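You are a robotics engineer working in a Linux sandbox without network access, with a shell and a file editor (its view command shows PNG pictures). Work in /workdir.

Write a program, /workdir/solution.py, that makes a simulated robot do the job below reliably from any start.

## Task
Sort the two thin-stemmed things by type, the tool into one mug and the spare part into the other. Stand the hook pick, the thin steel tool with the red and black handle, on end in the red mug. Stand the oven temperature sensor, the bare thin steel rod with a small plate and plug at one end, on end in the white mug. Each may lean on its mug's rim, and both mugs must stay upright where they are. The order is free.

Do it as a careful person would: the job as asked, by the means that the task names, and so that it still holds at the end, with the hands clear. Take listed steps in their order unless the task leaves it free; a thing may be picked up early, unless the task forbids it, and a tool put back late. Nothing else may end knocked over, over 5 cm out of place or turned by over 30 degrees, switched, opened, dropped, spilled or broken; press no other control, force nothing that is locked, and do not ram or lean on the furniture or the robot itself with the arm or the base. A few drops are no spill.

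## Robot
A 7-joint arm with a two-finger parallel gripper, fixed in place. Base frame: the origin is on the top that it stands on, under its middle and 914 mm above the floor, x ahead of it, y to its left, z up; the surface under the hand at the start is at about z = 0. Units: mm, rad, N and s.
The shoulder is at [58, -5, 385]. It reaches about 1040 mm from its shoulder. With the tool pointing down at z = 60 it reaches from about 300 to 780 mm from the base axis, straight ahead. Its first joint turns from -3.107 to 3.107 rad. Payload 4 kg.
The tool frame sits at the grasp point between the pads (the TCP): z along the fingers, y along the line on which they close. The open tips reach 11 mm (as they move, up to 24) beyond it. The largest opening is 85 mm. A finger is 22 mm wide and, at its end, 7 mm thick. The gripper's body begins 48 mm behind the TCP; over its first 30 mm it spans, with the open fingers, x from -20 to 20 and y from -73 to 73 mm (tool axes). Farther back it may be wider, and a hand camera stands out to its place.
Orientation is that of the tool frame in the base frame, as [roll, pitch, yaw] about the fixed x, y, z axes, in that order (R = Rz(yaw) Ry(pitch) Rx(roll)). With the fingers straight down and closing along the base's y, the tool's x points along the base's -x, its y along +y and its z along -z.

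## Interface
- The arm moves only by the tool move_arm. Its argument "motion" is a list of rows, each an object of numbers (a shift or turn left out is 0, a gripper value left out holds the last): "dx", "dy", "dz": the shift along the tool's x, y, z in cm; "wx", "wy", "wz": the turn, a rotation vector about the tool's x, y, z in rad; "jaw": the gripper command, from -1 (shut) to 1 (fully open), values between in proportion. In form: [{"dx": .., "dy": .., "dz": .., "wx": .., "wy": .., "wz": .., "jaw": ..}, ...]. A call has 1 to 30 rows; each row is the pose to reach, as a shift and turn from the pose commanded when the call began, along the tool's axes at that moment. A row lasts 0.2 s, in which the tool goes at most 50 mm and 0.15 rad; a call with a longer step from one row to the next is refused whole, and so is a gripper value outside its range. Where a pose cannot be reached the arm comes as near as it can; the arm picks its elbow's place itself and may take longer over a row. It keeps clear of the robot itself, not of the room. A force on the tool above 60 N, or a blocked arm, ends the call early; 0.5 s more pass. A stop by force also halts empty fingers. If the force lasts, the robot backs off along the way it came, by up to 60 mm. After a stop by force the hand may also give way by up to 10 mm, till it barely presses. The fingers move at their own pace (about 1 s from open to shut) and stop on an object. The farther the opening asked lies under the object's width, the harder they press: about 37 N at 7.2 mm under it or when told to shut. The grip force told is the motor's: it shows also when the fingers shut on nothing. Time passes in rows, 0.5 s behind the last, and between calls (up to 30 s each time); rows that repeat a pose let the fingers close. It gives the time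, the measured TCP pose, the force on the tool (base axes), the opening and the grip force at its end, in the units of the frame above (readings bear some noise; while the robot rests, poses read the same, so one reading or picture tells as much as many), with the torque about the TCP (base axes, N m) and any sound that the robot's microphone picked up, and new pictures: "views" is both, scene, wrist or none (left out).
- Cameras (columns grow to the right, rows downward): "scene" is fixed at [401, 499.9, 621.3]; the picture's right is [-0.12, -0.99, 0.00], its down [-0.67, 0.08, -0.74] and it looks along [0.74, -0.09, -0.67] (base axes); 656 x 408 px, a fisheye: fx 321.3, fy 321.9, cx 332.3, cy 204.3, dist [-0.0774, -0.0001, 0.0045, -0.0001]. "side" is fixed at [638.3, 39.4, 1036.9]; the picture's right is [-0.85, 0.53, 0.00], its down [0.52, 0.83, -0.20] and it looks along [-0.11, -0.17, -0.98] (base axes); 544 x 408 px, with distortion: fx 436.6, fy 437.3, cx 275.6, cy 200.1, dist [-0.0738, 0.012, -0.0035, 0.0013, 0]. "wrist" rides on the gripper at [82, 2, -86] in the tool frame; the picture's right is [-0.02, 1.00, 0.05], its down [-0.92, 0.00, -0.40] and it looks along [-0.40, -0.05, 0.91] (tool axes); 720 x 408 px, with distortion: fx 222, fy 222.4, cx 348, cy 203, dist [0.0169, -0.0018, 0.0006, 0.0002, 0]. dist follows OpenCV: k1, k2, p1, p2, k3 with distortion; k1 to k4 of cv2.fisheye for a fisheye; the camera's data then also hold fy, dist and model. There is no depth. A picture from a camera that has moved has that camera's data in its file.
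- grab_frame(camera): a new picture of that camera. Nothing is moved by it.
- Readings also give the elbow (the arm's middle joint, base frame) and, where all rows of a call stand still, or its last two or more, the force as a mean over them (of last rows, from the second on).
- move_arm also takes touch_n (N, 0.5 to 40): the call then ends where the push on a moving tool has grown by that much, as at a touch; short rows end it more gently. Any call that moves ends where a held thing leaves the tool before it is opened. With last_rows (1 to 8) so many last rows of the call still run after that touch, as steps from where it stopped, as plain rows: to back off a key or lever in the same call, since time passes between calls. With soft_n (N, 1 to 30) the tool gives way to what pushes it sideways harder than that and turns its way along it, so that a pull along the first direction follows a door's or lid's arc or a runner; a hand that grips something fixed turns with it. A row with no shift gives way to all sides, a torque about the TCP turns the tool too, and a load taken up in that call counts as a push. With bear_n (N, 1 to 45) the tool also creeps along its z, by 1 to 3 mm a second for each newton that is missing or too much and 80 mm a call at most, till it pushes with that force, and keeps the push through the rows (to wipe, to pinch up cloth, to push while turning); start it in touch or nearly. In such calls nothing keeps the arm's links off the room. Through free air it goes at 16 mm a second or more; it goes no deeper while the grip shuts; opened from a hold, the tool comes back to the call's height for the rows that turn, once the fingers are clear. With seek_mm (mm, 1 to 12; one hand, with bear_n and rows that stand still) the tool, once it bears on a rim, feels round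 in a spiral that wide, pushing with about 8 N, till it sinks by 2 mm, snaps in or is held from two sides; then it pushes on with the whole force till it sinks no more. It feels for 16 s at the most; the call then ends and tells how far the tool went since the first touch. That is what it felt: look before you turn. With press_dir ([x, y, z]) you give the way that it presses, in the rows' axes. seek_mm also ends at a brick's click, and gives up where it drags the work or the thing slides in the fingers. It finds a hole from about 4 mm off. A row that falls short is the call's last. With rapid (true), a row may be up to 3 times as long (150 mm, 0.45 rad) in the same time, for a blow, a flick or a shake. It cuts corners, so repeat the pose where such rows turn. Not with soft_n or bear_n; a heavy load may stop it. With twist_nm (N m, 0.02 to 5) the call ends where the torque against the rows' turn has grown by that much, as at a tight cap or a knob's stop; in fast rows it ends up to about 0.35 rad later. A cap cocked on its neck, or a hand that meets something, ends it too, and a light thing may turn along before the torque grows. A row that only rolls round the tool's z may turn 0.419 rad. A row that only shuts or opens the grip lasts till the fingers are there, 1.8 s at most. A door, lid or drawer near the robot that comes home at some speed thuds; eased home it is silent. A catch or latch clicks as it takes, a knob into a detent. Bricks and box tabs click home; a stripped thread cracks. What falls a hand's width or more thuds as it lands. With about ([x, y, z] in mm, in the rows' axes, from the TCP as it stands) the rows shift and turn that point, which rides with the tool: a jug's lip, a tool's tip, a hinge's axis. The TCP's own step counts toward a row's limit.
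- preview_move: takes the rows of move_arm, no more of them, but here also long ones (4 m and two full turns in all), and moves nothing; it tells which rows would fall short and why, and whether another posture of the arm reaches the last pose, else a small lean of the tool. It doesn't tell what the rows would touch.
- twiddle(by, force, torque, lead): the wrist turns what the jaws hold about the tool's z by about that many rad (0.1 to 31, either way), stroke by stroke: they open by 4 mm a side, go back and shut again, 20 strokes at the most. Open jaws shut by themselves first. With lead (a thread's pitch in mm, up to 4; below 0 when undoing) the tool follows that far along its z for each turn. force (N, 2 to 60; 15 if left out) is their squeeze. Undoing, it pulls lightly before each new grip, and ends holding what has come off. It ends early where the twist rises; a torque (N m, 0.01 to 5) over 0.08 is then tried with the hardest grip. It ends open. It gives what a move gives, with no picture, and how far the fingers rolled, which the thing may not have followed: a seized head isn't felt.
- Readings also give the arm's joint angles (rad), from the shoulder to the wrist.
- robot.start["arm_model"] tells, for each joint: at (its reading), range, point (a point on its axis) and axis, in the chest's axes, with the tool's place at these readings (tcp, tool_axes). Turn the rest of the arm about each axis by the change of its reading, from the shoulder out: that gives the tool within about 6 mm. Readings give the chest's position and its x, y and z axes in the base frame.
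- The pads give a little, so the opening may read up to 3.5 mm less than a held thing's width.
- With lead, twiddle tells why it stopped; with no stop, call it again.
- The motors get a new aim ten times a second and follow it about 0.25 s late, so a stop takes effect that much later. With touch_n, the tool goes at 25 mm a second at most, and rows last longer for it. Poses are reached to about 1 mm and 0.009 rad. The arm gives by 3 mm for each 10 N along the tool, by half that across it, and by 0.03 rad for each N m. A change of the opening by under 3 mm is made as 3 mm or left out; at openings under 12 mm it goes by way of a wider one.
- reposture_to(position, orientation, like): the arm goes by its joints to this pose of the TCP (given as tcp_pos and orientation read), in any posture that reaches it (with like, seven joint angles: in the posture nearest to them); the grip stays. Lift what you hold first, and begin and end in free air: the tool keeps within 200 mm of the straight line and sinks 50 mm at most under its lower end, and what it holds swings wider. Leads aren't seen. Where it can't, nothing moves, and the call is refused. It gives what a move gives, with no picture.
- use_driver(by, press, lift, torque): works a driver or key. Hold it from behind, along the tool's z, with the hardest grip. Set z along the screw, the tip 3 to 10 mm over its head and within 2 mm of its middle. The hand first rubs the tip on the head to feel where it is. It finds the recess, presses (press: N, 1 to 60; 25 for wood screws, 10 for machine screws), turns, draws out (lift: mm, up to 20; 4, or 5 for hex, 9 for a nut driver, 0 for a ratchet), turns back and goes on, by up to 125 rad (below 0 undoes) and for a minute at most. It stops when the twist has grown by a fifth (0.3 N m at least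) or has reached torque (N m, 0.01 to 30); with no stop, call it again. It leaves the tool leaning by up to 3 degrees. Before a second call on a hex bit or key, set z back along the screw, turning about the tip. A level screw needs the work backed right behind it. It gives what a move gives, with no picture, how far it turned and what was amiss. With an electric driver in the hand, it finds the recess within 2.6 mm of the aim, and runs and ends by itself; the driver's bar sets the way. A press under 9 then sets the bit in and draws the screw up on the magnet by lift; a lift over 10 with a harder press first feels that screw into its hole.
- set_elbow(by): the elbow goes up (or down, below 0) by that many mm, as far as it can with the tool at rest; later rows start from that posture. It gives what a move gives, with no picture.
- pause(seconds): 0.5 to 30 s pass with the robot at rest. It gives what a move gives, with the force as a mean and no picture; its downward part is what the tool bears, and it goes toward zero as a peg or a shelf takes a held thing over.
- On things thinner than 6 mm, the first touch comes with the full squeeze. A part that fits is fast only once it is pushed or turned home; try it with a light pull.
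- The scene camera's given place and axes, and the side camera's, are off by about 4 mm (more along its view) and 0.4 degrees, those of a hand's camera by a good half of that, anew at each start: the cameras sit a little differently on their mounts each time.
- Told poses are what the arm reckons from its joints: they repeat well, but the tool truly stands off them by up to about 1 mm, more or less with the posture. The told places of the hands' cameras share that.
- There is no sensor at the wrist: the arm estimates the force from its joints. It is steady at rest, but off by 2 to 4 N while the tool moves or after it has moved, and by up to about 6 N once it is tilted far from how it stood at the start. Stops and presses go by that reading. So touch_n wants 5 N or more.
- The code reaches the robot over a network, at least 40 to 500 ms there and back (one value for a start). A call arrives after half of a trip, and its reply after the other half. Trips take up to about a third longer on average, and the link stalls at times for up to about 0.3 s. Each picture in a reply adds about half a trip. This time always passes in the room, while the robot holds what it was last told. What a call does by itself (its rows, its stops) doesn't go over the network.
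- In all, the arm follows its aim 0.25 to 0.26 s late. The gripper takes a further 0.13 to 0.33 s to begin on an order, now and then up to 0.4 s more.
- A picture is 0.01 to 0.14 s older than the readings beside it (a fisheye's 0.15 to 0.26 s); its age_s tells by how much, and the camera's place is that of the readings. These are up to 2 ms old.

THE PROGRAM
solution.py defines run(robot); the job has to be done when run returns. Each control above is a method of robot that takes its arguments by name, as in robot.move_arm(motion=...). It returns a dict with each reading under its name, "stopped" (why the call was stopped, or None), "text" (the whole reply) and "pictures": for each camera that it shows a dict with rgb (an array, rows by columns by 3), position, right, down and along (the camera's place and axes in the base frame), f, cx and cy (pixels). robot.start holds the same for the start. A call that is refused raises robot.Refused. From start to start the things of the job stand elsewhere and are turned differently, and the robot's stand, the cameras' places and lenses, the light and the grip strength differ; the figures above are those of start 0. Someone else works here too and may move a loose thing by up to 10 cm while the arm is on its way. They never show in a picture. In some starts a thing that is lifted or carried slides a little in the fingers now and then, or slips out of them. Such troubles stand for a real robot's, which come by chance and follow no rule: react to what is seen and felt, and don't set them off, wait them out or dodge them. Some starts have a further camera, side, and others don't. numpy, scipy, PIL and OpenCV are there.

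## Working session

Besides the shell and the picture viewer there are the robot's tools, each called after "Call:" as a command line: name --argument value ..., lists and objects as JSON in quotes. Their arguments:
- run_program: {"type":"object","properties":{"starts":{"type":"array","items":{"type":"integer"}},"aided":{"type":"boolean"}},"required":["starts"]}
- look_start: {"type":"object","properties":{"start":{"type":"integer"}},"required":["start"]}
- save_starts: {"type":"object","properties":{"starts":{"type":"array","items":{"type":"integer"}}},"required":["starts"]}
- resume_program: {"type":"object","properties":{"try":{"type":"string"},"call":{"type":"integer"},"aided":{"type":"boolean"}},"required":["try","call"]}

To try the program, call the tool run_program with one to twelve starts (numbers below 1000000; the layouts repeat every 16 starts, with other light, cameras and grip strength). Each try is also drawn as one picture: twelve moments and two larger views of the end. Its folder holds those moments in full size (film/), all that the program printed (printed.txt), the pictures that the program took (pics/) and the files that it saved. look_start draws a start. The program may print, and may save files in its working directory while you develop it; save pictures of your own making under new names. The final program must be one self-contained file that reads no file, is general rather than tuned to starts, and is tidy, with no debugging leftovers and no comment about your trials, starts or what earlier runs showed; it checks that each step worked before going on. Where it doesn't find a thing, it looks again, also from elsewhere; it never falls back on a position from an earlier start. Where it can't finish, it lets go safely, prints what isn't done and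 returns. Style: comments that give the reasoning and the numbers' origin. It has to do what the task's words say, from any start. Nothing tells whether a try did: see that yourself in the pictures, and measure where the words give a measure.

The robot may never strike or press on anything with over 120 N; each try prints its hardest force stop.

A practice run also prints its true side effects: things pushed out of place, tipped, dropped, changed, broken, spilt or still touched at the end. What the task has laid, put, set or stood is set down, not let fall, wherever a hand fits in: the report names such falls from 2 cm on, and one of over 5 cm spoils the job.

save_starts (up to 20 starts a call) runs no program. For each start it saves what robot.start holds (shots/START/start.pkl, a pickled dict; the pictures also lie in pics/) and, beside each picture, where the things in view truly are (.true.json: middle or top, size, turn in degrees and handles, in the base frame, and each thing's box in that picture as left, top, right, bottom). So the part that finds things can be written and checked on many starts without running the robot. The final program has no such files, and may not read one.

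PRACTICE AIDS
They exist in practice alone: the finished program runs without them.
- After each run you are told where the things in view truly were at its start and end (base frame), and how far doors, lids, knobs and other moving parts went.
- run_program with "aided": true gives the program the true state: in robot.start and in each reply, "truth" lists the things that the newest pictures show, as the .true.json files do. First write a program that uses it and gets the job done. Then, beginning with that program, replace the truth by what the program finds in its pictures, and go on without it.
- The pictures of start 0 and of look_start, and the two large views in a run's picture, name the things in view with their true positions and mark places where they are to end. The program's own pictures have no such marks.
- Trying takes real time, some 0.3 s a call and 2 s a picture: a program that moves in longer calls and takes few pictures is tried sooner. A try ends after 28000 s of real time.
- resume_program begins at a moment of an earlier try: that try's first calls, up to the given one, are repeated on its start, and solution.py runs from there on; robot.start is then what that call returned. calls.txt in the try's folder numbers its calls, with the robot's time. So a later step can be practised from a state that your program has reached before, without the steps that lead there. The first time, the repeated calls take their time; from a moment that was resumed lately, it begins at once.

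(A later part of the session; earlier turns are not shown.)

```bash
cd /workdir && cat parts/d_find.py parts/e_arm.py
```

```text
# ------------------------------------------------------------ finding things

class Cues:
    """What a view shows near a point, in terms that hardly depend on the light:
    edges and their direction, paleness and redness."""

    def __init__(self, view, near):
        self.view = view
        self.pixel = np.linalg.norm(near - view.eye) / view.focal[0]  # its width there
        rgb = cv2.GaussianBlur(view.rgb, (0, 0), max(0.7, 0.5 / self.pixel))
        pale = np.log(rgb[..., 1:].mean(2) + 0.1)
        edges = edge_field(pale)
        # The blurred share lets a search feel an edge from a few mm off.
        edges = 0.6 * edges + 0.6 * cv2.GaussianBlur(edges, (0, 0), max(1.0, 1.5 / self.pixel))
        self.image = np.dstack([edges, pale, redness(rgb)])

    def tube(self, points, direction, radius):
        """How well edges run along both sides of a tube through each point."""
        run = self.view.project(points + direction) - self.view.project(points)
        angle = 2 * np.arctan2(run[..., 1], run[..., 0])
        side = radius * unit(np.cross(points - self.view.eye, direction))
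        sides = (self.view.sample(points + sign * side, self.image) for sign in (-1, 1))
        return both(*(seen * (v[..., 0] * np.cos(angle) + v[..., 1] * np.sin(angle))
                      for v, seen in sides))

    def likeness(self, thing, pose, hidden=None):
        """How much the heavy end and the stem look the part in each pose, about 0 to 1.
        The stem is judged without the points that hidden picks out."""
        side = unit(np.cross(pose.foot - self.view.eye, pose.axis))
        broad = unit(np.cross(UP, pose.axis))
        ends = self.view.project(pose.at(np.array([40, 100])), limit=np.inf)
        angle = 2 * np.arctan2(*(ends[1] - ends[0]).T[::-1])

        def probe(along, across, rise=None, skip=None):
            """Mean cues on both sides of the axis: on the outline, or with rise on the plug."""
            along, across = combos(along, np.r_[across, np.negative(across)])
            points = pose.at(along) + np.multiply.outer(across, side if rise is None else broad)
            points += (rise or 0) * np.cross(pose.axis, broad)
            values, seen = self.view.sample(points, self.image)
            if skip:
                seen &= ~skip(points)
            mean = np.einsum("mnc,mn->cn", values, seen) / np.maximum(seen.sum(0), len(along) / 3)
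            return SimpleNamespace(lengthwise=mean[0] * np.cos(angle) + mean[1] * np.sin(angle),
                                   busy=mean[2], pale=mean[3], red=mean[4])

        if thing is PICK:  # a dark handle with a narrow neck and a red cap
            body, neck, stem = np.arange(12, 63, 10), (77, 82, 87), np.arange(95, 180, 12)
            outline = (probe(body, 10.3).lengthwise + probe(neck, 7.3).lengthwise
                       - probe((-1, 90), (3.5, 5)).lengthwise)
            dark = (probe(body, 14).pale - probe(body, (2, 7)).pale
                    + probe(neck, 11).pale - probe(neck, 4).pale
                    + probe(95, 5).pale - probe(86, 3).pale)
            head = (0.18 * outline + 0.08 * dark
                    + 0.15 * probe(4, 3).red - 0.5 * probe((66, 74, 82), 2).red)
        else:  # two contacts on a pale plug, and the plate
            stem = np.linspace(48, 171, 11)
            outline = (probe((7.5, 12.5), 16.3, 7).lengthwise + probe(37.5, 20, 0).lengthwise
                       - 2 * probe((5.5, 14.5), (6, 13), 7).lengthwise
                       - probe((0, 20), (6, 12), 5).lengthwise
                       - probe((36, 38), (9, 17), 7).lengthwise
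                       - probe((36, 38), (9, 17), -7).lengthwise)
            head = (0.2 * outline - 0.2 * probe((-14, 52), 13).busy - 0.2 * probe((8, 36), 30).busy
                    - np.maximum(-0.9 - probe((10, 20, 28), (0, 12)).pale, 0))
        # However thin a stem is, the lens puts its two edges over two pixels apart.
        radius = max(thing.stem, 1.2 * self.pixel)
        core, sides, ground, around = (
            probe(stem, across, skip=hidden)
            for across in (0.35 * radius, radius, radius + 3, (radius + 6, 14)))
        beyond = probe(thing.length + np.array([8, 16, 24]), radius, skip=hidden)
        return head, (0.5 * sides.lengthwise + 0.4 * core.lengthwise - 0.15 * beyond.lengthwise
                      + 0.5 * np.clip(ground.pale - core.pale, -0.1, 0.5) - 0.6 * around.busy)


def edge_field(pale):
    """Each edge as a narrow ridge about 1 high, whatever its contrast: the cosine
    and sine of its doubled direction, and the ridge itself."""
    gy, gx = np.gradient(pale)
    edges = np.dstack([gy * gy - gx * gx, -2 * gx * gy, gx * gx + gy * gy])
    # A slope of 2.5 % a pixel lies above the grain and below the pick's faint shaft.
    return edges / (1.5 * cv2.GaussianBlur(edges[..., 2], (0, 0), 2.5)[..., None] + 0.025 ** 2)


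def climb(score, seeds, spans):
    """The best score near the seeds, and where. Each value is scanned in turn,
    over a span that shrinks, and after each round the worse seeds drop out."""
    seeds = np.array(seeds, float)
    for size in (1, 0.9, 0.4, 0.15):
        for step in np.diag(spans)[np.flatnonzero(spans)]:
            tries = seeds[:, None] + np.outer(np.linspace(-size, size, 21), step)
            scores = score(*tries.reshape(-1, len(spans)).T).reshape(len(seeds), -1)
            seeds = tries[np.arange(len(seeds)), scores.argmax(1)]
        seeds = seeds[np.argsort(-scores.max(1))[:len(seeds) // 4 + 1]]
    return scores.max(), seeds[0]


def both(head, stem):
    """One score from two, in which the weaker part counts most."""
    return 0.25 * (head + stem) + 0.5 * np.minimum(head, stem)


def narrow_marks(cues, thing, middle, half_size, yaw):
    """x, y and yaw of the likeliest places where something narrow and as long
    as the thing marks the plain top."""
    pad = int(thing.length / 6)
    grid = level_grid(middle, *np.add(half_size, 3 * pad), 3, yaw)
    values, seen = cues.view.sample(grid, cues.image)
    marked = seen * np.minimum(values[..., 2] + (values[..., 3] < -1), 0.6)
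    offsets, turns = level_grid(0, 3 * pad, 3 * pad, 3, yaw), np.radians(np.arange(0, 360, 4))
    votes = []
    for turn in turns:
        along = offsets @ heading(turn) + thing.length / 2
        across = np.abs(offsets @ heading(turn + np.pi / 2))
        on, beside = ((along > 0) * (along < thing.length) * np.maximum(3.5 - np.abs(d), 0)
                      for d in (across, across - thing.radius(along) - 13))
        kernel = on / on.sum() - 0.8 * beside / beside.sum()
        votes.append(cv2.filter2D(marked, -1, kernel)[pad:-pad, pad:-pad])
    votes = np.array(votes)
    peaks = np.argwhere(votes == ndimage.maximum_filter(votes, 5))
    turn, row, column = peaks[np.argsort(-votes[tuple(peaks.T)])[:150]].T
    return np.c_[grid[row + pad, column + pad, :2], turns[turn]]


def fit_lying(view, thing, room, near=None):
    """The score and pose of the best match on the counter. With near, the search
    keeps to where the thing may have been pushed from that pose."""
    middle, half_size = room.to_base((room.end / 2 + 50, -300, 7)), (room.end / 2 - 50, 300)
    if near:
        middle, half_size = near.at(thing.length / 2), (120, 120)
    cues = Cues(view, middle)
    seeds = narrow_marks(cues, thing, middle, half_size, room.yaw)
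    if near:
        seeds[-1] = *middle[:2], near.yaw

    def pose(x, y, yaw, tip, foot, slide):
        """A seed with either half swung aside, and slid along itself."""
        shift = heading(yaw).T * slide + heading(yaw + np.pi / 2).T * (tip + foot) / 2
        return thing.lying(x + shift[0], y + shift[1], yaw + (tip - foot) / 120, room.height)

    def score(*values):
        """The dark gaps along the counter's end and front look much like a stem, so a
        pose loses half a fair score as its middle comes to them."""
        poses = pose(*values)
        beyond = (room.to_room(poses.at(70))[:, :2] - (room.end, 0)).max(1)
        head, stem = cues.likeness(thing, poses, lambda points: room.under_range(points, view.eye))
        return both(head, stem) - np.interp(beyond, (-12, 0), (0, 0.35))

    best, values = climb(score, np.pad(seeds, ((0, 0), (0, 3))), (0, 0, 0, 8, 8, 26))
    return best, pose(*values)


def find_leads(views, thing, room):
    """The poses that the views make out for the thing, those that agree most first."""
    fits, leads = [fit_lying(view, thing, room) for view in views], []
    while fits:
        support = [sum(score for score, other in fits if other.apart(pose) < 30)
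                   for _, pose in fits]
        leads.append(fits[np.argmax(support)][1])
        fits = [(score, pose) for score, pose in fits if pose.apart(leads[-1]) >= 30]
    return leads


def fit_held(before, view, thing, hold):
    """How the thing is held now, given how it was held in the view before: the
    pose in which its heavy end shows the same edges, and their correlation."""
    along, across = combos(np.arange(-2, thing.head[0] + 6), np.linspace(-1.2, 1.2, 41))
    on_head = np.outer(thing.head[1] * across, Y)[:, None] + 3 * np.cross(hold.axis, Y)
    pads = (15 * UP - hold.foot) @ hold.axis
    old, new = (Cues(v, v.tcp + v.tool @ hold.at(thing.head[0])) for v in (before, view))

    def pose(slide, swing, shift):
        axis = spin(Y, swing) @ hold.axis
        pivot = hold.at(pads) + np.multiply.outer(shift, np.cross(hold.axis, Y))
        return Pose(pivot + (axis.T * (slide - pads)).T, axis)

    def edges(cues, *values):
        points = cues.view.tcp + (pose(*values).at(along) + on_head) @ cues.view.tool.T
        found, seen = cues.view.sample(points, cues.image)
        found = found[..., :2] * seen[..., None]
        return found / np.sqrt((found ** 2).sum((0, 2), keepdims=True) + 1e-6)

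    was = edges(old, *np.zeros((3, 1)))

    def score(slide, swing, shift):
        # The least change wins a near tie; a stem swings more readily than it slides.
        change = 5 * np.abs(slide) + 100 * np.abs(swing) + 2 * np.abs(shift)
        return (was * edges(new, slide, swing, shift)).sum((0, 2)) - 0.001 * change

    # Slide and swing look much alike, so they are searched together on ever finer grids.
    values = np.zeros(3)
    for step, counts in ((2.5, (8, 10, 0)), (1.0, (3, 3, 3)), (0.5, (3, 3, 3))):
        offsets = np.c_[tuple(combos(*(range(-n, n + 1) for n in counts)))]
        tries = values + step * offsets * (1, 0.02, 1.5)
        scores = score(*tries.T)
        values = tries[scores.argmax()]
    return scores.max(), pose(*values)


def stem_votes(view, thing, top):
    """For each degree round a mug's rim, how much a stem seems to lean out there."""
    lean, back, aside = combos(np.radians(range(360)), range(0, 26, 3), range(-12, 13, 3))
    foot = (top + (Mug.FLOOR + 3 - Mug.HEIGHT) * UP
            + aside[:, None] * heading(lean + np.pi / 2) - back[:, None] * heading(lean))
    poses = Pose(foot, unit(top + (Mug.RADIUS - 7) * heading(lean) - foot))

    def before_mug(points):
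        """There the mug's own edges could pass for a stem."""
        part = (top[2] - points[..., 2:]) / (view.eye[2] - points[..., 2:])
        off_middle = np.linalg.norm(points + part * (view.eye - points) - top, axis=-1)
        return (points[..., 2] < top[2]) | (off_middle < Mug.RADIUS + 4)

    _, stem = Cues(view, top + 30 * UP).likeness(thing, poses, before_mug)
    return ndimage.maximum_filter1d(stem.reshape(360, -1).max(1), 17, mode="wrap")


def rim_votes(view, grid, step):
    """For each point of a level grid, how much of a mug's rim shows round it."""
    pale, seen = view.sample(grid, np.log(view.rgb[..., 1] + 0.1))
    edges = edge_field(cv2.GaussianBlur(pale, (0, 0), 0.8))
    edges *= cv2.erode(np.uint8(seen), disk(2))[..., None]
    x, y, _ = level_grid(0, 48, 48, step).transpose(2, 0, 1)
    ring, angle = np.exp(-((np.hypot(x, y) - Mug.RADIUS + 2) / 4) ** 2), 2 * np.arctan2(y, x)
    return -(cv2.filter2D(edges[..., 0], -1, ring * np.cos(angle))
             + cv2.filter2D(edges[..., 1], -1, ring * np.sin(angle))) / ring.sum()


def find_rims(views, middle, half_size, yaw=0.0, rises=(0,)):
    """The middles of the mugs' rims, the clearest first. Views agree on a rim only
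    at its true height, so that is searched too, as rises over middle."""
    grids = np.array([level_grid(middle + rise * UP, *half_size, 1.5, yaw) for rise in rises])
    votes = np.array([[rim_votes(view, grid, 1.5) for grid in grids] for view in views])
    votes = np.sort(votes, 0)[-3:].mean(0)  # it may be hidden in the other views
    rims = []
    while votes.max() > 0.3:  # half of what a rim in full view scores
        best = np.unravel_index(votes.argmax(), votes.shape)
        rims.append(grids[best])
        votes[:, np.linalg.norm(grids[best[0]] - grids[best], axis=-1) < 70] = 0
    return rims


def find_handle(views, top):
    """The heading of a mug's handle, or None if that is in doubt. It is half a ring,
    13 thick and about 32 in radius, round a point of the wall 45 under the rim."""
    turns = np.radians(np.arange(0, 360, 2))
    out, arc = heading(turns), np.radians(np.arange(-30, 76, 15))[:, None, None]

    def ring(cues, radius):
        loop = top + Mug.RADIUS * out - 45 * UP + radius * (np.cos(arc) * out + np.sin(arc) * UP)
        rays = loop + np.multiply.outer(range(10, 91, 10), unit(cues.view.eye - loop))
        shows = (post_distance(rays, top, Mug.RADIUS + 3) > 0).all(0)
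        return (shows * cues.tube(loop, np.cos(arc) * UP - np.sin(arc) * out, 6.5)).sum(0)

    votes = 0
    for view in views:
        # Steep views count most; in low ones the mug's own outline can pass for a handle.
        cues, weight = Cues(view, top), unit(view.eye - top)[2] ** 2
        votes += weight * np.max([ring(cues, radius) for radius in (28, 32, 36)], 0)
    votes = ndimage.gaussian_filter1d(votes, 1, mode="wrap")
    best = turns[votes.argmax()]
    rival = votes[out @ heading(best) < 0.9].max()
    return best if rival < 0.7 * votes.max() else None  # a shadow's edge scores up to half


def find_mugs(views, room):
    """Both mugs by colour, or None."""
    rims = find_rims(views, room.to_base((room.end / 2 + 50, -300, Mug.HEIGHT)),
                     (room.end / 2 - 50, 340), room.yaw, range(-21, 19, 3))[:2]
    if len(rims) < 2:
        return None
    # The mugs are equally tall. Their rims seem 4 lower than they are, since the
    # rounded edges are what shows, so they are placed anew at the true height.
    height = np.mean(rims, 0)[2] + 4
    out, mugs, reds = heading(np.radians(np.arange(0, 360, 2))), [], []
    for x, y, _ in rims:
        top = np.array([x, y, height])
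        top = (find_rims(views, top, (66, 66)) or [top])[0]
        wall = top + Mug.RADIUS * out - np.arange(20, 81, 20)[:, None, None] * UP
        red = 0
        for view in views:
            values, seen = view.sample(wall, Cues(view, top).image)
            red += (values[..., 4] * seen * (out @ (view.eye - top) > Mug.RADIUS)).mean()
        mugs.append(Mug(top, find_handle(views, top)))
        reds.append(red)
    if max(reds) < 2 * min(reds):
        return None
    return {"red": mugs[np.argmax(reds)], "white": mugs[np.argmin(reds)]}


def bare_counter(view):
    """Where the picture shows the bare top. Shadows and patches of lamplight fade
    into its white, whereas things are set off from it by an edge."""
    rgb = cv2.GaussianBlur(view.rgb, (0, 0), 1.0)
    slope = np.hypot(*np.gradient(np.log(rgb.min(2) + 0.25)))
    # Even a deep shadow changes by under 5 % a pixel and keeps a quarter of the light.
    smooth = np.uint8((slope < 0.05) & (rgb.max(2) > 0.27))
    smooth = cv2.morphologyEx(smooth, cv2.MORPH_OPEN, disk(1))
    _, patches = cv2.connectedComponents(smooth, connectivity=4)
    bare = smooth * (np.bincount(patches.ravel(), is_white(rgb).ravel()) > 150)[patches]
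    return cv2.dilate(bare, disk(1))


def find_driver(views, room):
    """The balls (middle, radius) of the black impact driver, if it stands there."""
    solid = np.array([(x, y, z) for x, z, r in DRIVER for y in (-0.6 * r, 0.6 * r)])
    beside = np.array([(x, y, z) for x, z, r in DRIVER for y in (-1.3 * r - 7, 1.3 * r + 7)])
    collar = [(95, y, 199) for y in (-18, 0, 18)]  # red, on its bit
    points = np.vstack([collar, solid, beside])
    images = [cv2.GaussianBlur(np.dstack([view.rgb.max(2) < 0.33, redness(view.rgb)]), (0, 0), 1.5)
              for view in views]

    def score(x, y, yaw):
        placed = np.c_[x, y, np.full_like(x, room.height)][:, None] + points @ spin(UP, -yaw)
        total = 0
        for view, image in zip(views, images):
            values, seen = view.sample(placed, image)
            dark, around = np.split(values[:, 3:, 0], 2, axis=1)
            both_seen = np.minimum(*np.split(seen[:, 3:], 2, axis=1))
            total += (both_seen * (1.5 * dark - around - 0.5)).mean(1)
            total += 0.15 * seen[:, 1] * (values[:, :3, 1] @ (-1, 2, -1))
        return total / len(views)

    # The search begins at the darkest spots at the battery's height.
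    half = room.end / 2 - 100
    grid = level_grid(room.to_base((room.end - half, -250, 30)), half, 250, 12, room.yaw)
    bare = sum(np.prod(view.sample(grid, 1 - image[..., 0]), 0)
               for view, image in zip(views, images))
    spots = grid.reshape(-1, 3)[np.argsort(bare, None)[:300]]
    spot, yaw = combos(range(len(spots)), np.radians(np.arange(0, 360, 15)))
    seeds = np.c_[spots[spot, :2], yaw]
    best, (x, y, yaw) = climb(score, seeds[np.argsort(-score(*seeds.T))[:40]], (12, 12, 0.25))
    return [((x, y, room.height + up) + ahead * heading(yaw), radius)
            for ahead, up, radius in DRIVER if best > 0.1]


def map_clutter(views, room):
    """Which cells over the counter are filled. Columns rise from the top for as
    long as no view sees the bare top through them. The driver overhangs, so it
    is put in by its shape."""
    cells = room.cells()
    sightings, free = 0, False
    for view in views:
        bare, seen = view.sample(cells.reshape(len(cells), -1, 3), bare_counter(view))
        free |= seen & (bare > 0)
        sightings += seen
    filled = np.logical_and.accumulate((~free & (sightings > 1)).reshape(cells.shape[:3]), axis=2)
    for mug in room.mugs.values():  # their shape is known better than this map could tell
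        filled &= post_distance(cells, mug.top + 200 * UP, mug.RADIUS + 14) > 0
    for middle, radius in find_driver(views, room):
        filled |= np.linalg.norm(cells - middle, axis=-1) < radius + 3
    return filled


# ------------------------------------------------------------ arm and room

class Arm:
    """Kinematics of the arm, for many postures at once."""

    # Rough travel of the hand for one radian of each joint.
    LEVER = np.array([800, 800, 500, 600, 350, 400, 180])

    def __init__(self, start):
        model = start["arm_model"]
        chest, axes = np.array(start["chest position"]), np.array(start["chest axes"])
        self.at = np.array(model["at"])
        self.low, self.high = np.array(model["range"]).T
        self.low[3] += 0.2  # a fully stretched arm cannot correct its aim
        self.points = np.array(model["point"]) @ axes + chest
        self.axes = unit(np.array(model["axis"]) @ axes)
        self.tcp = np.array(model["tcp"]) @ axes + chest
        self.tool = (np.array(model["tool_axes"]) @ axes).T
        tcp, self.tool_at_zero, joints, _ = (a[0] for a in self.forward(np.zeros((1, 7))))
        self.shoulder = np.r_[joints[0, :2], joints[1, 2]]
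        self.links = np.diff(np.r_[joints[1::2, 2], tcp[2]])

    def forward(self, q):
        """TCP, tool axes (columns), joint points and joint axes of each posture."""
        turn, shift = np.tile(np.eye(3), (len(q), 1, 1)), np.zeros((len(q), 3))
        points, axes = [], []
        for j in range(7):
            points.append(turn @ self.points[j] + shift)
            axes.append(turn @ self.axes[j])
            turn = turn @ spin(self.axes[j], q[:, j] - self.at[j])
            shift = points[j] - turn @ self.points[j]
        return turn @ self.tcp + shift, turn @ self.tool, np.stack(points, 1), np.stack(axes, 1)

    def pose(self, posture):
        tcp, tool, _, _ = self.forward(posture[None])
        return tcp[0], tool[0]

    def follow(self, q, tcp, tool):
        """Postures after a short move, and which of them arrive within the joints'
        ranges. Like move_arm, this takes the least joint motion."""
        q = q.copy()
        for _ in range(5):
            at, turn, points, axes = self.forward(q)
            miss = np.c_[(tcp - at) / 300, np.cross(turn, tool, axis=-2).sum(-1) / 2]
            jac = np.concatenate([np.cross(axes, at[:, None] - points) / 300, axes], 2)
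            pull = np.linalg.solve(jac.transpose(0, 2, 1) @ jac + 1e-4 * np.eye(6), miss[..., None])
            q += np.clip((jac @ pull)[..., 0], -0.4, 0.4)
        in_range = ((q > self.low + 0.05) & (q < self.high - 0.05)).all(1)
        return q, in_range & (np.abs(miss).max(1) < 2e-3)

    def solve(self, tcp, tool, swings=(-1.2, -0.8, -0.4, 0.0, 0.4)):
        """Postures for the poses, with the index of the pose that each one reaches.

        They are solved as for a ball shoulder and a ball wrist, with the elbow
        swung to several places and the wrist bent either way, and then
        corrected for the few mm by which the real joints are offset."""
        upper, fore, hand = self.links
        span = tcp - hand * tool[:, :, 2] - self.shoulder
        bend = ((span ** 2).sum(1) - upper ** 2 - fore ** 2) / (2 * upper * fore)
        index, swing, flip = combos(np.flatnonzero(np.abs(bend) < 0.98), swings, (1, -1))
        span, q4 = span[index], np.arccos(bend[index])
        ahead = unit(span)
        right = unit(np.cross(ahead, UP))
        rise = np.arctan2(fore * np.sin(q4), upper + fore * np.cos(q4))[:, None]
        out = np.cos(swing)[:, None] * np.cross(right, ahead) + np.sin(swing)[:, None] * right
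        elbow = np.cos(rise) * ahead + np.sin(rise) * out
        q1, q2 = np.arctan2(elbow[:, 1], elbow[:, 0]), np.arccos(np.clip(elbow[:, 2], -1, 1))
        turn = spin(UP, q1) @ spin(Y, q2)
        forearm = np.einsum("nji,nj->ni", turn, span - upper * elbow)
        q3 = -np.arctan2(forearm[:, 1], forearm[:, 0])
        turn = turn @ spin(UP, -q3) @ spin(Y, q4)
        rest = turn.transpose(0, 2, 1) @ tool[index] @ self.tool_at_zero.T
        q5 = -np.arctan2(flip * rest[:, 1, 2], flip * rest[:, 0, 2])
        q6 = flip * np.arccos(np.clip(rest[:, 2, 2], -1, 1))
        q7 = -np.arctan2(flip * rest[:, 2, 1], -flip * rest[:, 2, 0])
        q, good = self.follow(np.c_[q1, q2, q3, q4, q5, q6, q7], tcp[index], tool[index])
        good &= np.abs(q[:, 0]) < 1.7  # the elbow stays in front of the camera mast
        return q[good], index[good]


def box_distance(points, low, high):
    """Distance to a box, negative inside."""
    beyond = np.maximum(np.subtract(low, points), points - high)
    return np.linalg.norm(np.maximum(beyond, 0), axis=-1) + np.minimum(beyond.max(-1), 0)


def post_distance(points, top, radius):
    """Distance to an upright cylinder whose top has its middle at top."""
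    side = np.hypot(points[..., 0] - top[0], points[..., 1] - top[1]) - radius
    above = points[..., 2] - top[2]
    return (np.hypot(np.maximum(side, 0), np.maximum(above, 0))
            + np.minimum(np.maximum(side, above), 0))


def line_distance(points, a, b):
    part = np.clip((points - a) @ (b - a) / ((b - a) @ (b - a)), 0, 1)
    return np.linalg.norm(points - a - part[..., None] * (b - a), axis=-1)


class Room:
    """What the arm has to keep clear of.

    Its own axes run along the counter from the robot, out from the front edge,
    and up from the top. The fittings' sizes were measured in the cameras'
    pictures; their places follow from the counter's edges as seen in this run."""

    DEPTH = 615
    JUT = 22
    CELL = 6
    CORNER = np.array([160, -DEPTH, 5])  # first cell of the clutter map

    def __init__(self, yaw, distance):
        self.place(yaw, distance, 0.0)
        self.end = 800.0       # where the range begins; this near until it is seen
        self.filled = None     # the cells in which something stands or lies
        self.clutter = None    # distance from each cell to the nearest filled one
        self.mugs = {}         # by colour
        self.things = {}       # Pose of each thing that is not in the hand

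    def place(self, yaw, distance, height):
        self.yaw, self.axes = yaw, spin(UP, yaw)
        self.origin = self.axes @ (0, distance, height)

    @property
    def height(self):
        return self.origin[2]

    def raise_by(self, rise):
        """Correct the counter's height, and with it that of all that is on it."""
        self.origin = self.origin + rise * UP
        for mug in self.mugs.values():
            mug.top = np.r_[mug.top[:2], self.height + mug.HEIGHT]
        for pose in self.things.values():
            pose.foot = pose.foot + rise * UP

    def fill(self, filled):
        self.filled, self.clutter = filled, self.CELL * ndimage.distance_transform_edt(~filled)

    def unmap(self, thing, pose):
        """Take a lying thing out of the clutter map, where it is a low ridge."""
        cells = self.cells()
        under = cells * (1, 1, 0) + (self.height + 7) * UP
        ridge = (thing.distance(under, pose) <= 10) & (cells[..., 2] <= self.height + 50)
        self.fill(self.filled & ~ridge)

    def to_room(self, points):
        return (points - self.origin) @ self.axes

    def to_base(self, points):
        return np.asarray(points, float) @ self.axes.T + self.origin

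    def cells(self):
        """The middles of the clutter map's cells."""
        shape = np.int32(((self.end - self.JUT - 8, -8, 260) - self.CORNER) / self.CELL)
        return self.to_base(self.CORNER + self.CELL * np.moveaxis(np.indices(shape), 0, -1))

    def fittings(self, points):
        """Distance to the fixed furniture, the counter's top left aside."""
        local, far = self.to_room(points), 5000
        boxes = [((-far, -far, -far), (far, -self.DEPTH, far)),       # wall
                 ((-far, -far, 450), (far, -300, far)),               # wall cabinets
                 ((self.end - 10, -far, 395), (far, -215, far)),      # microwave
                 ((self.end, -120, -far), (far, 250, 150)),           # range's open front
                 ((-far, -far, -far), (self.end - 560, -490, 260)),   # gadgets at the wall
                 ((-far, -far, -far), (self.CORNER[0], -300, far))]   # unseen, beside the robot
        # The range's top is propped up at the front, by 1 in 6. Its glass juts over the counter.
        hinged = (local - (self.end, -self.DEPTH, 6)) @ spin(X, 1 / 6)
        top = [((-6, 0, -far), (far, 560, 0)), ((-self.JUT, 0, -12), (far, 560, 0))]
        return np.min([box_distance(hinged, *box) for box in top]
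                      + [box_distance(local, *box) for box in boxes], 0)

    def under_range(self, points, eye):
        """Which points on the counter lie behind the range's top or its blurred edge."""
        local, eye = self.to_room(points), self.to_room(eye)
        rise = (local[..., 1] + self.DEPTH) / 6 - local[..., 2]
        return local[..., 0] + (eye[0] - local[..., 0]) * rise / eye[2] > self.end - self.JUT - 6

    def loose(self, points, ignore=()):
        """Distance to whatever stands or lies on the counter."""
        local = self.to_room(points)
        if self.clutter is None:  # not looked at yet: anything may be 250 tall
            return box_distance(local, (0, -self.DEPTH, 0), (2000, 30, 250))
        cell = (local - self.CORNER) / self.CELL
        inside = np.clip(cell, 0, np.array(self.clutter.shape) - 1)
        gap = ndimage.map_coordinates(self.clutter, np.moveaxis(inside, -1, 0), order=1)
        gap = np.hypot(gap, self.CELL * np.linalg.norm(cell - inside, axis=-1)) - self.CELL / 2
        for colour, mug in self.mugs.items():
            if colour not in ignore:
                gap = np.minimum(gap, mug.distance(points))
        for thing, pose in self.things.items():
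            if thing not in ignore:
                gap = np.minimum(gap, thing.distance(points, pose))
        return gap
```

```bash
cd /workdir && cat parts/f_motion.py parts/g_plan.py
```

```text
# -------------------------------------------------------------------- motion

class Hand:
    """Moves the arm through the room, and knows what is in its fingers."""

    ROOMY = 14   # clearance asked for on the way; the room is known to about 8
    DOUBT = 13   # how far from the depth that pictures give a touch may come
    EMPTY = 1.5  # the fingers hold nothing under this opening, half of the thinner stem

    def __init__(self, robot):
        self.robot = robot
        self.arm = Arm(robot.start)
        self.reading = robot.start
        self.tcp, self.tool = tool_pose(robot.start)  # as last commanded
        self.lens = View(robot.start)
        self.eye = (self.lens.eye - self.tcp) @ self.tool
        self.eye_axes = self.lens.axes @ self.tool
        self.room = None
        self.load = None  # (Thing, Pose in the tool frame)
        self.refused = np.empty((0, 7))  # postures that the robot would not take
        self.random = np.random.default_rng(0)

    @property
    def posture(self):
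        return np.array(self.reading["joint angles"], float)

    def balls(self, opening):
        """Balls (x, y, z, radius in the tool frame) that cover the hand; the
        first twelve are the fingers' pads."""
        gap, tip = opening / 2, tip_reach(opening)
        pads = [(x, side * (gap + 4), tip - back, 6)
                for x in (-6, 6) for side in (-1, 1) for back in (4, 15, 27)]
        pairs = [(0, gap + 10, tip - 45, 18), (0, 0.45 * gap + 32, -52, 24),  # linkage
                 (58, 28, -152, 29)]                                          # arm's own camera
        body = [(0, 0, -72, 34), (-30, 0, -102, 31), (55, 0, -120, 16),
                (*(self.eye - 13 * self.eye_axes[2]), 24)]
        wrist = [(0, 0, z, 45) for z in (-110, -150, -190, -230)]
        return np.array(pads + pairs + [(x, -y, z, r) for x, y, z, r in pairs] + body + wrist)

    def clearance(self, q, opening=None, load=None, ignore=(), touching=False):
        """The least gap round the robot in each posture. With touching, the pads
        and the load may be on the counter."""
        tcp, tool, joints, axes = self.arm.forward(q)
        balls = self.balls(self.reading["width"] if opening is None else opening)
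        low_balls = 12
        if load:
            thing, hold = load
            along = np.linspace(8, thing.length, 16)
            balls = np.vstack([np.c_[hold.at(along), np.maximum(thing.radius(along), 6)], balls])
            low_balls += len(along)
        points = tcp[:, None] + balls[:, :3] @ tool.transpose(0, 2, 1)
        over_counter = points[..., 2] - self.room.height
        if touching:
            over_counter[:, :low_balls] = np.inf
        gap = np.min([over_counter, self.room.fittings(points), self.room.loose(points, ignore),
                      post_distance(points, self.arm.shoulder + 250 * UP, 110),   # own column
                      box_distance(points, (-110, -150, 0), (135, 215, 110))], 0)  # and stand
        shoulder, elbow, wrist = joints[:, 1], joints[:, 3], joints[:, 5]
        links = ([(shoulder + t * (elbow - shoulder), 60) for t in (0.4, 0.6, 0.8)]
                 + [(elbow + t * (wrist - elbow), 52) for t in (0.2, 0.36, 0.52, 0.68, 0.84)]
                 + [(elbow + side * 26 * axes[:, 3], 55) for side in (-1, 1)]
                 + [(wrist + side * 22 * axes[:, 5], 44) for side in (-1, 1)]
                 + [(wrist + 45 * tool[:, :, 2], 54)])
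        points = np.stack([point for point, _ in links], 1)
        # The camera mast is 45 in radius, and the robot will not come within 35 of it.
        link_gap = np.min([self.room.fittings(points), self.room.loose(points, ignore),
                           points[..., 2] - self.room.height,
                           post_distance(points, (-52, 167, 2000), 45 + 35)], 0)
        # A refused posture counts as touching something, and those near it as close to that.
        unwilling = 0.1 * self.travel(q[:, None], self.refused)
        return np.c_[gap - balls[:, 3], link_gap - [r for _, r in links], unwilling].min(1)

    def exposure(self, q):
        """How far, each way, the load is beyond where it could fall without harm:
        low over the middle of the counter, and not over the wrong mug."""
        if not self.load:
            return np.zeros((len(q), 0))
        (thing, hold), room = self.load, self.room
        tcp, tool, _, _ = self.arm.forward(q)
        middle = room.to_room(tcp + tool @ hold.at(70))
        wrong, = (room.to_room(mug.top) for colour, mug in room.mugs.items() if colour != thing.mug)
        return np.c_[(330, -470) - middle[:, :2], middle - (room.end - 120, -130, 220),
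                     80 - np.linalg.norm((middle - wrong)[:, :2], axis=1)]

    def travel(self, a, b):
        """Roughly how far the hand goes between postures."""
        return np.linalg.norm((a - b) * Arm.LEVER, axis=-1)

    def route(self, goal, leeway):
        """Postures between which the joints can run straight to the goal, or None."""
        ends = np.array([self.posture, goal])
        at_ends = self.clearance(ends, load=self.load) - 1
        allowed = np.maximum(self.exposure(ends).max(0) + 25, 0) + leeway

        def passable(q):
            # The way may be as tight as an end is, but only near that end.
            needed = (at_ends + 0.04 * self.travel(q[:, None], ends)).min(1)
            roomy = self.clearance(q, load=self.load) >= np.minimum(needed, self.ROOMY)
            return roomy & (self.exposure(q) < allowed).all(1)

        def advance(a, b):
            """The last passable posture on the way from a to b."""
            way = np.linspace(a, b, int(self.travel(a, b) / 10) + 2)
            good = passable(way)
            return b if good.all() else way[max(good.argmin() - 2, 0)]

        def clear(a, b):
            return advance(a, b) is b

        path = list(ends) if clear(*ends) else self._grow_trees(ends, passable, advance)
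        if path is None:
            return None
        for _ in range(3):  # cut the corners, then drop the stops that are not needed
            for _ in range(25 * (len(path) > 2)):
                i, j = sorted(self.random.choice(len(path) - 1, 2, replace=False))
                a, b = (path[k] + self.random.random() * (path[k + 1] - path[k]) for k in (i, j))
                if clear(a, b):
                    path[i + 1:j + 1] = [a, b]
            for i in range(len(path) - 2, 0, -1):
                if clear(path[i - 1], path[i + 1]):
                    del path[i]
        return path

    def _grow_trees(self, ends, passable, advance):
        """Grow a tree from each end towards random postures, those on the least
        detour first, until the two meet (RRT-Connect)."""
        part, spread = self.random.random((2, 5000, 1))
        between = ends[0] + part * (ends[1] - ends[0])
        targets = between + self.random.normal(0, 350 * spread / Arm.LEVER)
        # Free space is a low slab, so the hand is turned widely but shifted little.
        tcp = self.arm.forward(between)[0] + self.random.normal(50 * UP, 100 * spread * (1, 1, 0.6))
        targets, good = self.arm.follow(targets, tcp, self.arm.forward(targets)[1])
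        targets = targets[good & passable(targets)]
        targets = targets[np.argsort(self.travel(targets[:, None], ends).sum(1))]
        trees = [[[end]] for end in ends]  # each a list of paths from its end

        def grow(tree, target):
            path = tree[self.travel(np.array([path[-1] for path in tree]), target).argmin()]
            reached = advance(path[-1], target)
            if self.travel(reached, path[-1]) > 15:
                tree.append(path + [reached])
            return path + [reached]

        for turn, target in enumerate(targets):
            own = grow(trees[turn % 2], target)
            other = grow(trees[1 - turn % 2], own[-1])
            if np.allclose(own[-1], other[-1]):
                path = own + other[-2::-1]
                return path[::-1] if turn % 2 else path
        return None

    def _arrived(self, reading, tcp, tool):
        """Keep the reading; rows count from the aim, unless the arm fell short."""
        self.reading = reading
        at, turned = tool_pose(reading)
        reached = (not reading["stopped"] and np.linalg.norm(at - tcp) < 4
                   and np.abs(turned - tool).max() < 0.03)
        self.tcp, self.tool = (tcp, tool) if reached else (at, turned)
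        if self.load and reading["width"] < self.EMPTY:
            (thing, hold), self.load = self.load, None
            lost = Pose(at + turned @ hold.foot, turned @ hold.axis)
            x, y, _ = lost.at(thing.length / 2)
            self.room.things[thing] = thing.lying(x, y, lost.yaw, self.room.height)
            raise Astray(f"the {thing.name} slipped out of the fingers")
        return reached

    def go(self, postures, costs):
        """Go to the cheapest posture that a clear route leads to; gives its index.
        Each time that no route is found, a load may swing wider on the next."""
        costs = np.array(costs, float)
        for leeway in (0, 30, 70, 150) if len(costs) else ():
            best = costs.argmin()
            path = self.route(postures[best], leeway)
            if path and all(self._run_joints(a, b) for a, b in zip(path, path[1:])):
                return best
            costs[self.travel(postures, postures[best]) < 400] += 3000
        raise Setback("there is no clear way for the arm")

    def _run_joints(self, a, b):
        """Go straight from posture a to b, unless the robot refuses; tells if it did.
        In short legs reposture_to has no cause to choose a way of its own."""
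        for q in np.linspace(a, b, int(self.travel(a, b) / 350) + 2)[1:]:
            tcp, tool = self.arm.pose(q)
            try:
                reading = self.robot.reposture_to(
                    position=tcp.tolist(), like=q.tolist(),
                    orientation=Rotation.from_matrix(tool).as_euler("xyz").tolist())
            except self.robot.Refused:
                self.refused = np.vstack([self.refused, q])
                return False
            if not self._arrived(reading, tcp, tool):
                # The robot may stop for a slip as late as in the move after it.
                slip = not self.load and "held thing" in str(reading["stopped"])
                raise (Astray if slip else Setback)(f"a move ended early: {reading['stopped']}")
        return True

    def glide(self, tcp, tool=None, step=25.0, **options):
        """Go straight to a pose nearby, step mm in a row. Tells if it arrived."""
        tool = self.tool if tool is None else tool
        shift = (tcp - self.tcp) @ self.tool
        turn = Rotation.from_matrix(self.tool.T @ tool).as_rotvec()
        count = int(min(max(np.linalg.norm(shift) / step, np.linalg.norm(turn) / 0.08), 29)) + 1
        rows = [dict(zip(("dx", "dy", "dz", "wx", "wy", "wz"), row.tolist()))
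                for row in np.linspace(0, np.r_[shift / 10, turn], count + 1)[1:]]
        return self._arrived(self.robot.move_arm(motion=rows, **options), tcp, tool)

    def lower(self, tcp, tool, down):
        """Go down until something is felt; tells how far beyond tcp that was.

        6 N lies just over the error of the force reading. At 1 mm a row, the
        arm's lag adds only about 4 N to that."""
        self.glide(tcp - self.DOUBT * down, tool, step=5, touch_n=9)
        for _ in range(2):  # the force's error may feign a touch, so an early one is tried again
            if (self.tcp - tcp) @ down < -3:
                self.glide(tcp + (self.DOUBT + 1) * down, tool, step=1, touch_n=6)
        return (self.tcp - tcp) @ down

    def jaws(self, opening):
        """Drive the fingers to an opening; their command spans 0 to 85."""
        row = {"jaw": float(np.clip(opening / 42.5 - 1, -1, 1))}
        self._arrived(self.robot.move_arm(motion=[row, row]), self.tcp, self.tool)

    def look(self):
        """A picture at rest; the still row lets the arm settle and gives its pose."""
        self._arrived(self.robot.move_arm(motion=[{"dx": 0.0}], views="wrist"), self.tcp, self.tool)
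        return View(self.reading)

    def in_picture(self, local):
        """Which points (tool frame) show in the picture above the fingers."""
        pixels = self.lens.project(self.lens.tcp + local @ self.lens.tool.T)
        tips = self.lens.project(self.lens.tcp + self.lens.tool @ (11, 0, 11))
        return ((pixels > 12) & (pixels < (self.lens.size[0] - 12, tips[1]))).all(-1)

    def in_sight(self, tcp, tool, points):
        """The share of the points that each pose shows with nothing in front of them."""
        local = (points - tcp[:, None]) @ tool
        shown = self.in_picture(local)
        if self.load:  # it covers a strip down the picture's middle
            shown &= np.abs(unit(local - self.eye)[..., 1]) > 0.14
        if self.room.mugs:
            eye = (tcp + tool @ self.eye)[:, None]
            rays = points + np.multiply.outer(np.linspace(0.15, 0.85, 11), eye - points)
            shown &= (self.room.loose(rays, self.room.things) > 0).all(0)
        return shown.mean(-1)

    def look_from(self, eye, points, leeway=40, then=None):
        """Look at the points from near eye, in a posture that is close at hand
        and, where one is given, close to the posture that comes then."""
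        count, askance = (1500, 0.35) if self.load else (500, 0.15)
        stray = self.random.normal(0, leeway, (count, 3))
        straight = unit(points.mean(0) - eye - stray)
        along = unit(straight + self.random.normal(0, askance, (count, 3)))
        right = unit(np.cross(heading(self.random.uniform(0, 2 * np.pi, count)), along))
        tool = np.stack([right, np.cross(along, right), along], 2) @ self.eye_axes
        tcp = eye + stray - tool @ self.eye
        cost = (3000 * (1 - self.in_sight(tcp, tool, points))
                + 150 * np.linalg.norm(stray, axis=1) / leeway)
        q, index = self.arm.solve(tcp, tool)
        good = self.clearance(q, load=self.load) > self.ROOMY + 6
        if not good.any() and leeway < 100:
            return self.look_from(eye, points, 2 * leeway, then)
        q = q[good]
        cost = (cost[index[good]] + self.travel(q, self.posture)
                + 10 * np.maximum(self.exposure(q), 0).sum(1))
        self.go(q, cost if then is None else cost + 2 * self.travel(q, then))
        return self.look()


# ------------------------------------------------------------------ planning

HOLD_AT = 125            # from the foot; the pads then end 20 above a mug's rim
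HOVER = 40               # no higher, or the wrist meets the wall cabinets
SLOPE = np.radians(68)   # a thing this steep spans from a mug's middle to its rim
LET_GO = 22              # opening that frees a stem
BACK_OFF = 45
FINGER, PAD = 22, 7      # a finger's width, and its thickness at the end


def thing_axes(axis, roll=0.0):
    """Columns: towards the foot, across the stem (level but for the roll), down."""
    across = unit(np.cross(UP, axis))
    return np.stack([-axis, across, np.cross(-axis, across)], -1) @ spin(X, roll)


def tool_for(pose, hold, roll=0.0):
    """The TCP and tool axes that bring a thing, held as hold tells, to a pose."""
    across = -np.sign(hold.axis[0]) * Y
    tool = thing_axes(pose.axis, roll) @ np.stack([-hold.axis, across, np.cross(across, hold.axis)])
    return pose.foot - tool @ hold.foot, tool


def tight(clearance):
    """The cost of a narrow gap. Costs are reckoned in mm of the hand's travel."""
    return 40 * np.maximum(30 - clearance, 0)


@dataclass
class Grip:
    """A way to take a lying thing.

    Pitch leans the hand away from its camera, so that it need not lie flat once
    the thing is upright. Roll leans it sideways, which buys reach but lifts one
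    finger off the counter."""
    thing: Thing
    along: float
    pitch: float
    roll: float = 0.0
    facing: int = 1  # 1 with the camera over the heavy end, -1 with it over the tip

    ROLLS = np.radians(np.arange(-28, 29, 4))
    AGAPE = 40       # opening on the way, which lets the camera see between the fingers

    @property
    def width(self):
        return 2 * float(self.thing.radius(self.along))

    @property
    def opening(self):
        return self.width + 19

    @property
    def bite(self):
        """How far the pads reach past the thing's axis with one on the counter."""
        height = np.interp(self.along, (0, self.thing.length), self.thing.rests)
        lost = (self.width / 2 + 2 + PAD) * abs(np.sin(self.roll))
        return (height - lost) / np.cos(self.roll)

    @property
    def hold(self):
        """The thing's pose in the tool frame. A pitched pad stands on its corner."""
        ahead, _, down = spin(Y, self.pitch)
        over_tips = self.bite - FINGER / 2 * abs(np.sin(self.pitch))
        between_pads = tip_reach(self.width) * UP - over_tips * down
        return Pose(between_pads + self.along * self.facing * ahead, -self.facing * ahead)

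    def down(self, pose):
        return thing_axes(pose.axis, self.roll)[..., 2]


class Press(Grip):
    """No grip, but the shut fingers' lower edge set on top of the heavy end."""
    ROLLS = np.radians(np.arange(-55, 56, 5))
    AGAPE, opening, bite = 0, 0, np.inf

    @property
    def hold(self):
        edge = (self.along, np.sign(self.roll) * PAD, tip_reach(0))
        return Pose(edge + self.thing.rests[0] * spin(X, self.roll)[2], -X)


def shows_head(hand, grip, above=0):
    """Tells if the camera sees some of the heavy end with the hand so far above the grip."""
    _, _, down = spin(Y, grip.pitch)
    return hand.in_picture(grip.hold.at(0.8 * grip.thing.head[0]) + above * down)


def reach_lying(hand, grip, pose, hold=None):
    """Hovering postures from which the grip can be lowered onto lying poses,
    with the index of the pose and a cost for each."""
    pose = Pose(np.atleast_2d(pose.foot), np.atleast_2d(pose.axis))
    tcp, tool = tool_for(pose, hold or grip.hold, grip.roll)
    q, index = hand.arm.solve(tcp, tool)
    low = hand.clearance(q, grip.opening, ignore=[grip.thing], touching=True)
    q, good = hand.arm.follow(q, (tcp - HOVER * grip.down(pose))[index], tool[index])
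    high = hand.clearance(q, grip.AGAPE, ignore=[grip.thing], touching=True)
    good &= (low > 6) & (high > 10)
    return q[good], index[good], tight(np.minimum(low, high))[good]


def standing_pose(mug, lean):
    """Heavy end in the mug's middle and just off its floor, the stem a few mm
    short of the rim at the heading lean."""
    out = heading(lean)
    return Pose(mug.top - 8 * out + (mug.FLOOR + 3 - mug.HEIGHT) * UP,
                np.cos(SLOPE) * out + np.sin(SLOPE) * UP)


def way_out(lean):
    """From a standing pose to one 18 above the rim. It slants a little with the
    stem, which keeps the fingers from under anything that hangs over the mug."""
    return 12 * heading(lean) + (Mug.HEIGHT - Mug.FLOOR + 15) * UP


def reach_mug(hand, thing, hold):
    """Postures over the mug from which the thing can be lowered and left, with
    its (lean, roll about its stem) and a cost for each."""
    lean, roll = combos(np.radians(np.arange(0, 360, 15)), np.radians(np.arange(-120, 121, 30)))
    tcp, tool = tool_for(standing_pose(hand.room.mugs[thing.mug], lean), hold, roll)
    q, index = hand.arm.solve(tcp + way_out(lean), tool)
    gap = hand.clearance(q, 6, (thing, hold), [thing, thing.mug])
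    q, index, gap = (a[gap > 10] for a in (q, index, gap))
    tcp, tool, lean, roll = (a[index] for a in (tcp, tool, lean, roll))
    low, good = hand.arm.follow(q, tcp, tool)
    for part in (0.25, 0.5, 0.75, 1):
        gap = np.minimum(gap, hand.clearance(q + part * (low - q), 6, (thing, hold),
                                             [thing, thing.mug], touching=True))
    away, leaves = hand.arm.follow(low, tcp - BACK_OFF * tool[:, :, 2], tool)
    for part in (0, 0.5, 1):
        gap = np.minimum(gap, hand.clearance(low + part * (away - low), LET_GO, ignore=[thing]))
    good &= leaves & (gap > 8)
    return q[good], np.c_[lean, roll][good], (tight(gap) + 200 * np.abs(roll))[good]


def standing_grips(hand, thing):
    """For each pitch that lets the camera watch the heavy end and the hand reach
    the mug, a function that gives the cost from a posture on to the mug."""
    found = {}
    for pitch in np.radians([0, 8, 15, 22, 30, 38]):
        grip = Grip(thing, HOLD_AT, pitch)
        if shows_head(hand, grip):
            over, _, cost = reach_mug(hand, thing, grip.hold)
            if len(over):
                cost = cost + 1000 * abs(pitch - np.radians(22))
                found[pitch] = lambda q, over=over, cost=cost: (
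                    hand.travel(q[:, None], over) + cost).min(1)
    return found


def ways_to_take(hand, level, least_bite):
    """(cost, grip, hovering posture) of each way to take a lying thing with that
    grip, rolled as may be."""
    ways = []
    for roll in level.ROLLS:
        grip = replace(level, roll=roll)
        if grip.bite > least_bite:
            q, _, cost = reach_lying(hand, grip, hand.room.things[grip.thing])
            cost += 0.3 * hand.travel(q, hand.posture) + 8000 / min(grip.bite, 6) + 1000 * abs(roll)
            ways += zip(cost, itertools.repeat(grip), q)
    return ways


def plan_standing_grip(hand, thing, to_mug):
    """Ways to take the thing straight to its mug, for which the whole stem has to
    be between the pads."""
    return [(cost + onward(q[None])[0], grip, q) for pitch, onward in to_mug.items()
            for cost, grip, q in ways_to_take(hand, Grip(thing, HOLD_AT, pitch), 3.3)]


def plan_shifting_grip(hand, thing, free, least_bite, sighted=True):
    """Ways to take the thing to a better spot, for which a slighter bite will do.
    Grips that the camera cannot check from close by are the last choice."""
    found, pitches = [], np.radians([-30, -15, 0, 15, 30])
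    for along, pitch, facing in itertools.product(thing.handholds, pitches, (1, -1)):
        level = Grip(thing, along, pitch, facing=facing)
        if shows_head(hand, level, HOVER) == sighted and (
                ways := ways_to_take(hand, level, least_bite)):
            _, best, q = min(ways, key=lambda way: way[0])
            onward = plan_lay_down(hand, best, best.hold, free, q)[2].min(initial=50000)
            found += [(cost + onward + 1000 * abs(pitch), grip, q) for cost, grip, q in ways]
    if sighted and not found:
        return plan_shifting_grip(hand, thing, free, least_bite, sighted=False)
    return found


def plan_press(hand, thing):
    """Ways to set the shut fingers on the thing, if it lies near the range."""
    if hand.room.to_room(hand.room.things[thing].foot)[0] < hand.room.end - 120:
        return []
    return ways_to_take(hand, Press(thing, along=10, pitch=0.0), 0)


def free_spots(hand, thing, to_mug):
    """Spots (x, y, yaw) of free counter for the thing, and their costs. The cheap ones
    are those from which a grip leads straight to the mug, or else those near them."""
    room, count, along = hand.room, 8000, np.linspace(0, thing.length, 12)
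    middles = room.to_base(hand.random.uniform((300, -520, 0), (room.end, -120, 0), (count, 3)))
    spots = np.c_[middles[:, :2], hand.random.uniform(0, 2 * np.pi, count)]
    points = thing.lying(*spots.T, room.height).at(along).transpose(1, 0, 2)
    space = (np.min([room.loose(points, [thing]), room.fittings(points),
                     -room.to_room(points)[..., 1] - 60], 0) - thing.radius(along)).min(1)
    spots, space = spots[space > 12][:1200], space[space > 12][:1200]
    poses, onward = thing.lying(*spots.T, room.height), np.full(len(spots), 20000.0)
    for pitch, way_to_mug in to_mug.items():
        q, index, narrow = reach_lying(hand, Grip(thing, HOLD_AT, pitch), poses)
        # The thing will lie a few mm off, so the next grip needs room and reach to spare.
        spare = np.minimum(q - hand.arm.low, hand.arm.high - q).min(1)
        cost = way_to_mug(q) + 3 * narrow + 10000 * np.maximum(0.3 - spare, 0)
        np.minimum.at(onward, index, cost)
    apart = sum(cdist(end, end) for end in poses.at([0, thing.length]))
    onward = np.minimum(onward, (4000 + 20 * apart + onward).min(1, initial=np.inf))
    return spots, onward + 30 * np.maximum(60 - space, 0) + 100 * np.maximum(25 - space, 0)


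def plan_lay_down(hand, grip, hold, free, start):
    """Spots, hovering postures and costs for laying the thing on the free spots."""
    spots, onward = free
    q, index, cost = reach_lying(hand, grip, grip.thing.lying(*spots.T, hand.room.height), hold)
    return spots[index], q, cost + onward[index] + hand.travel(q, start)
```

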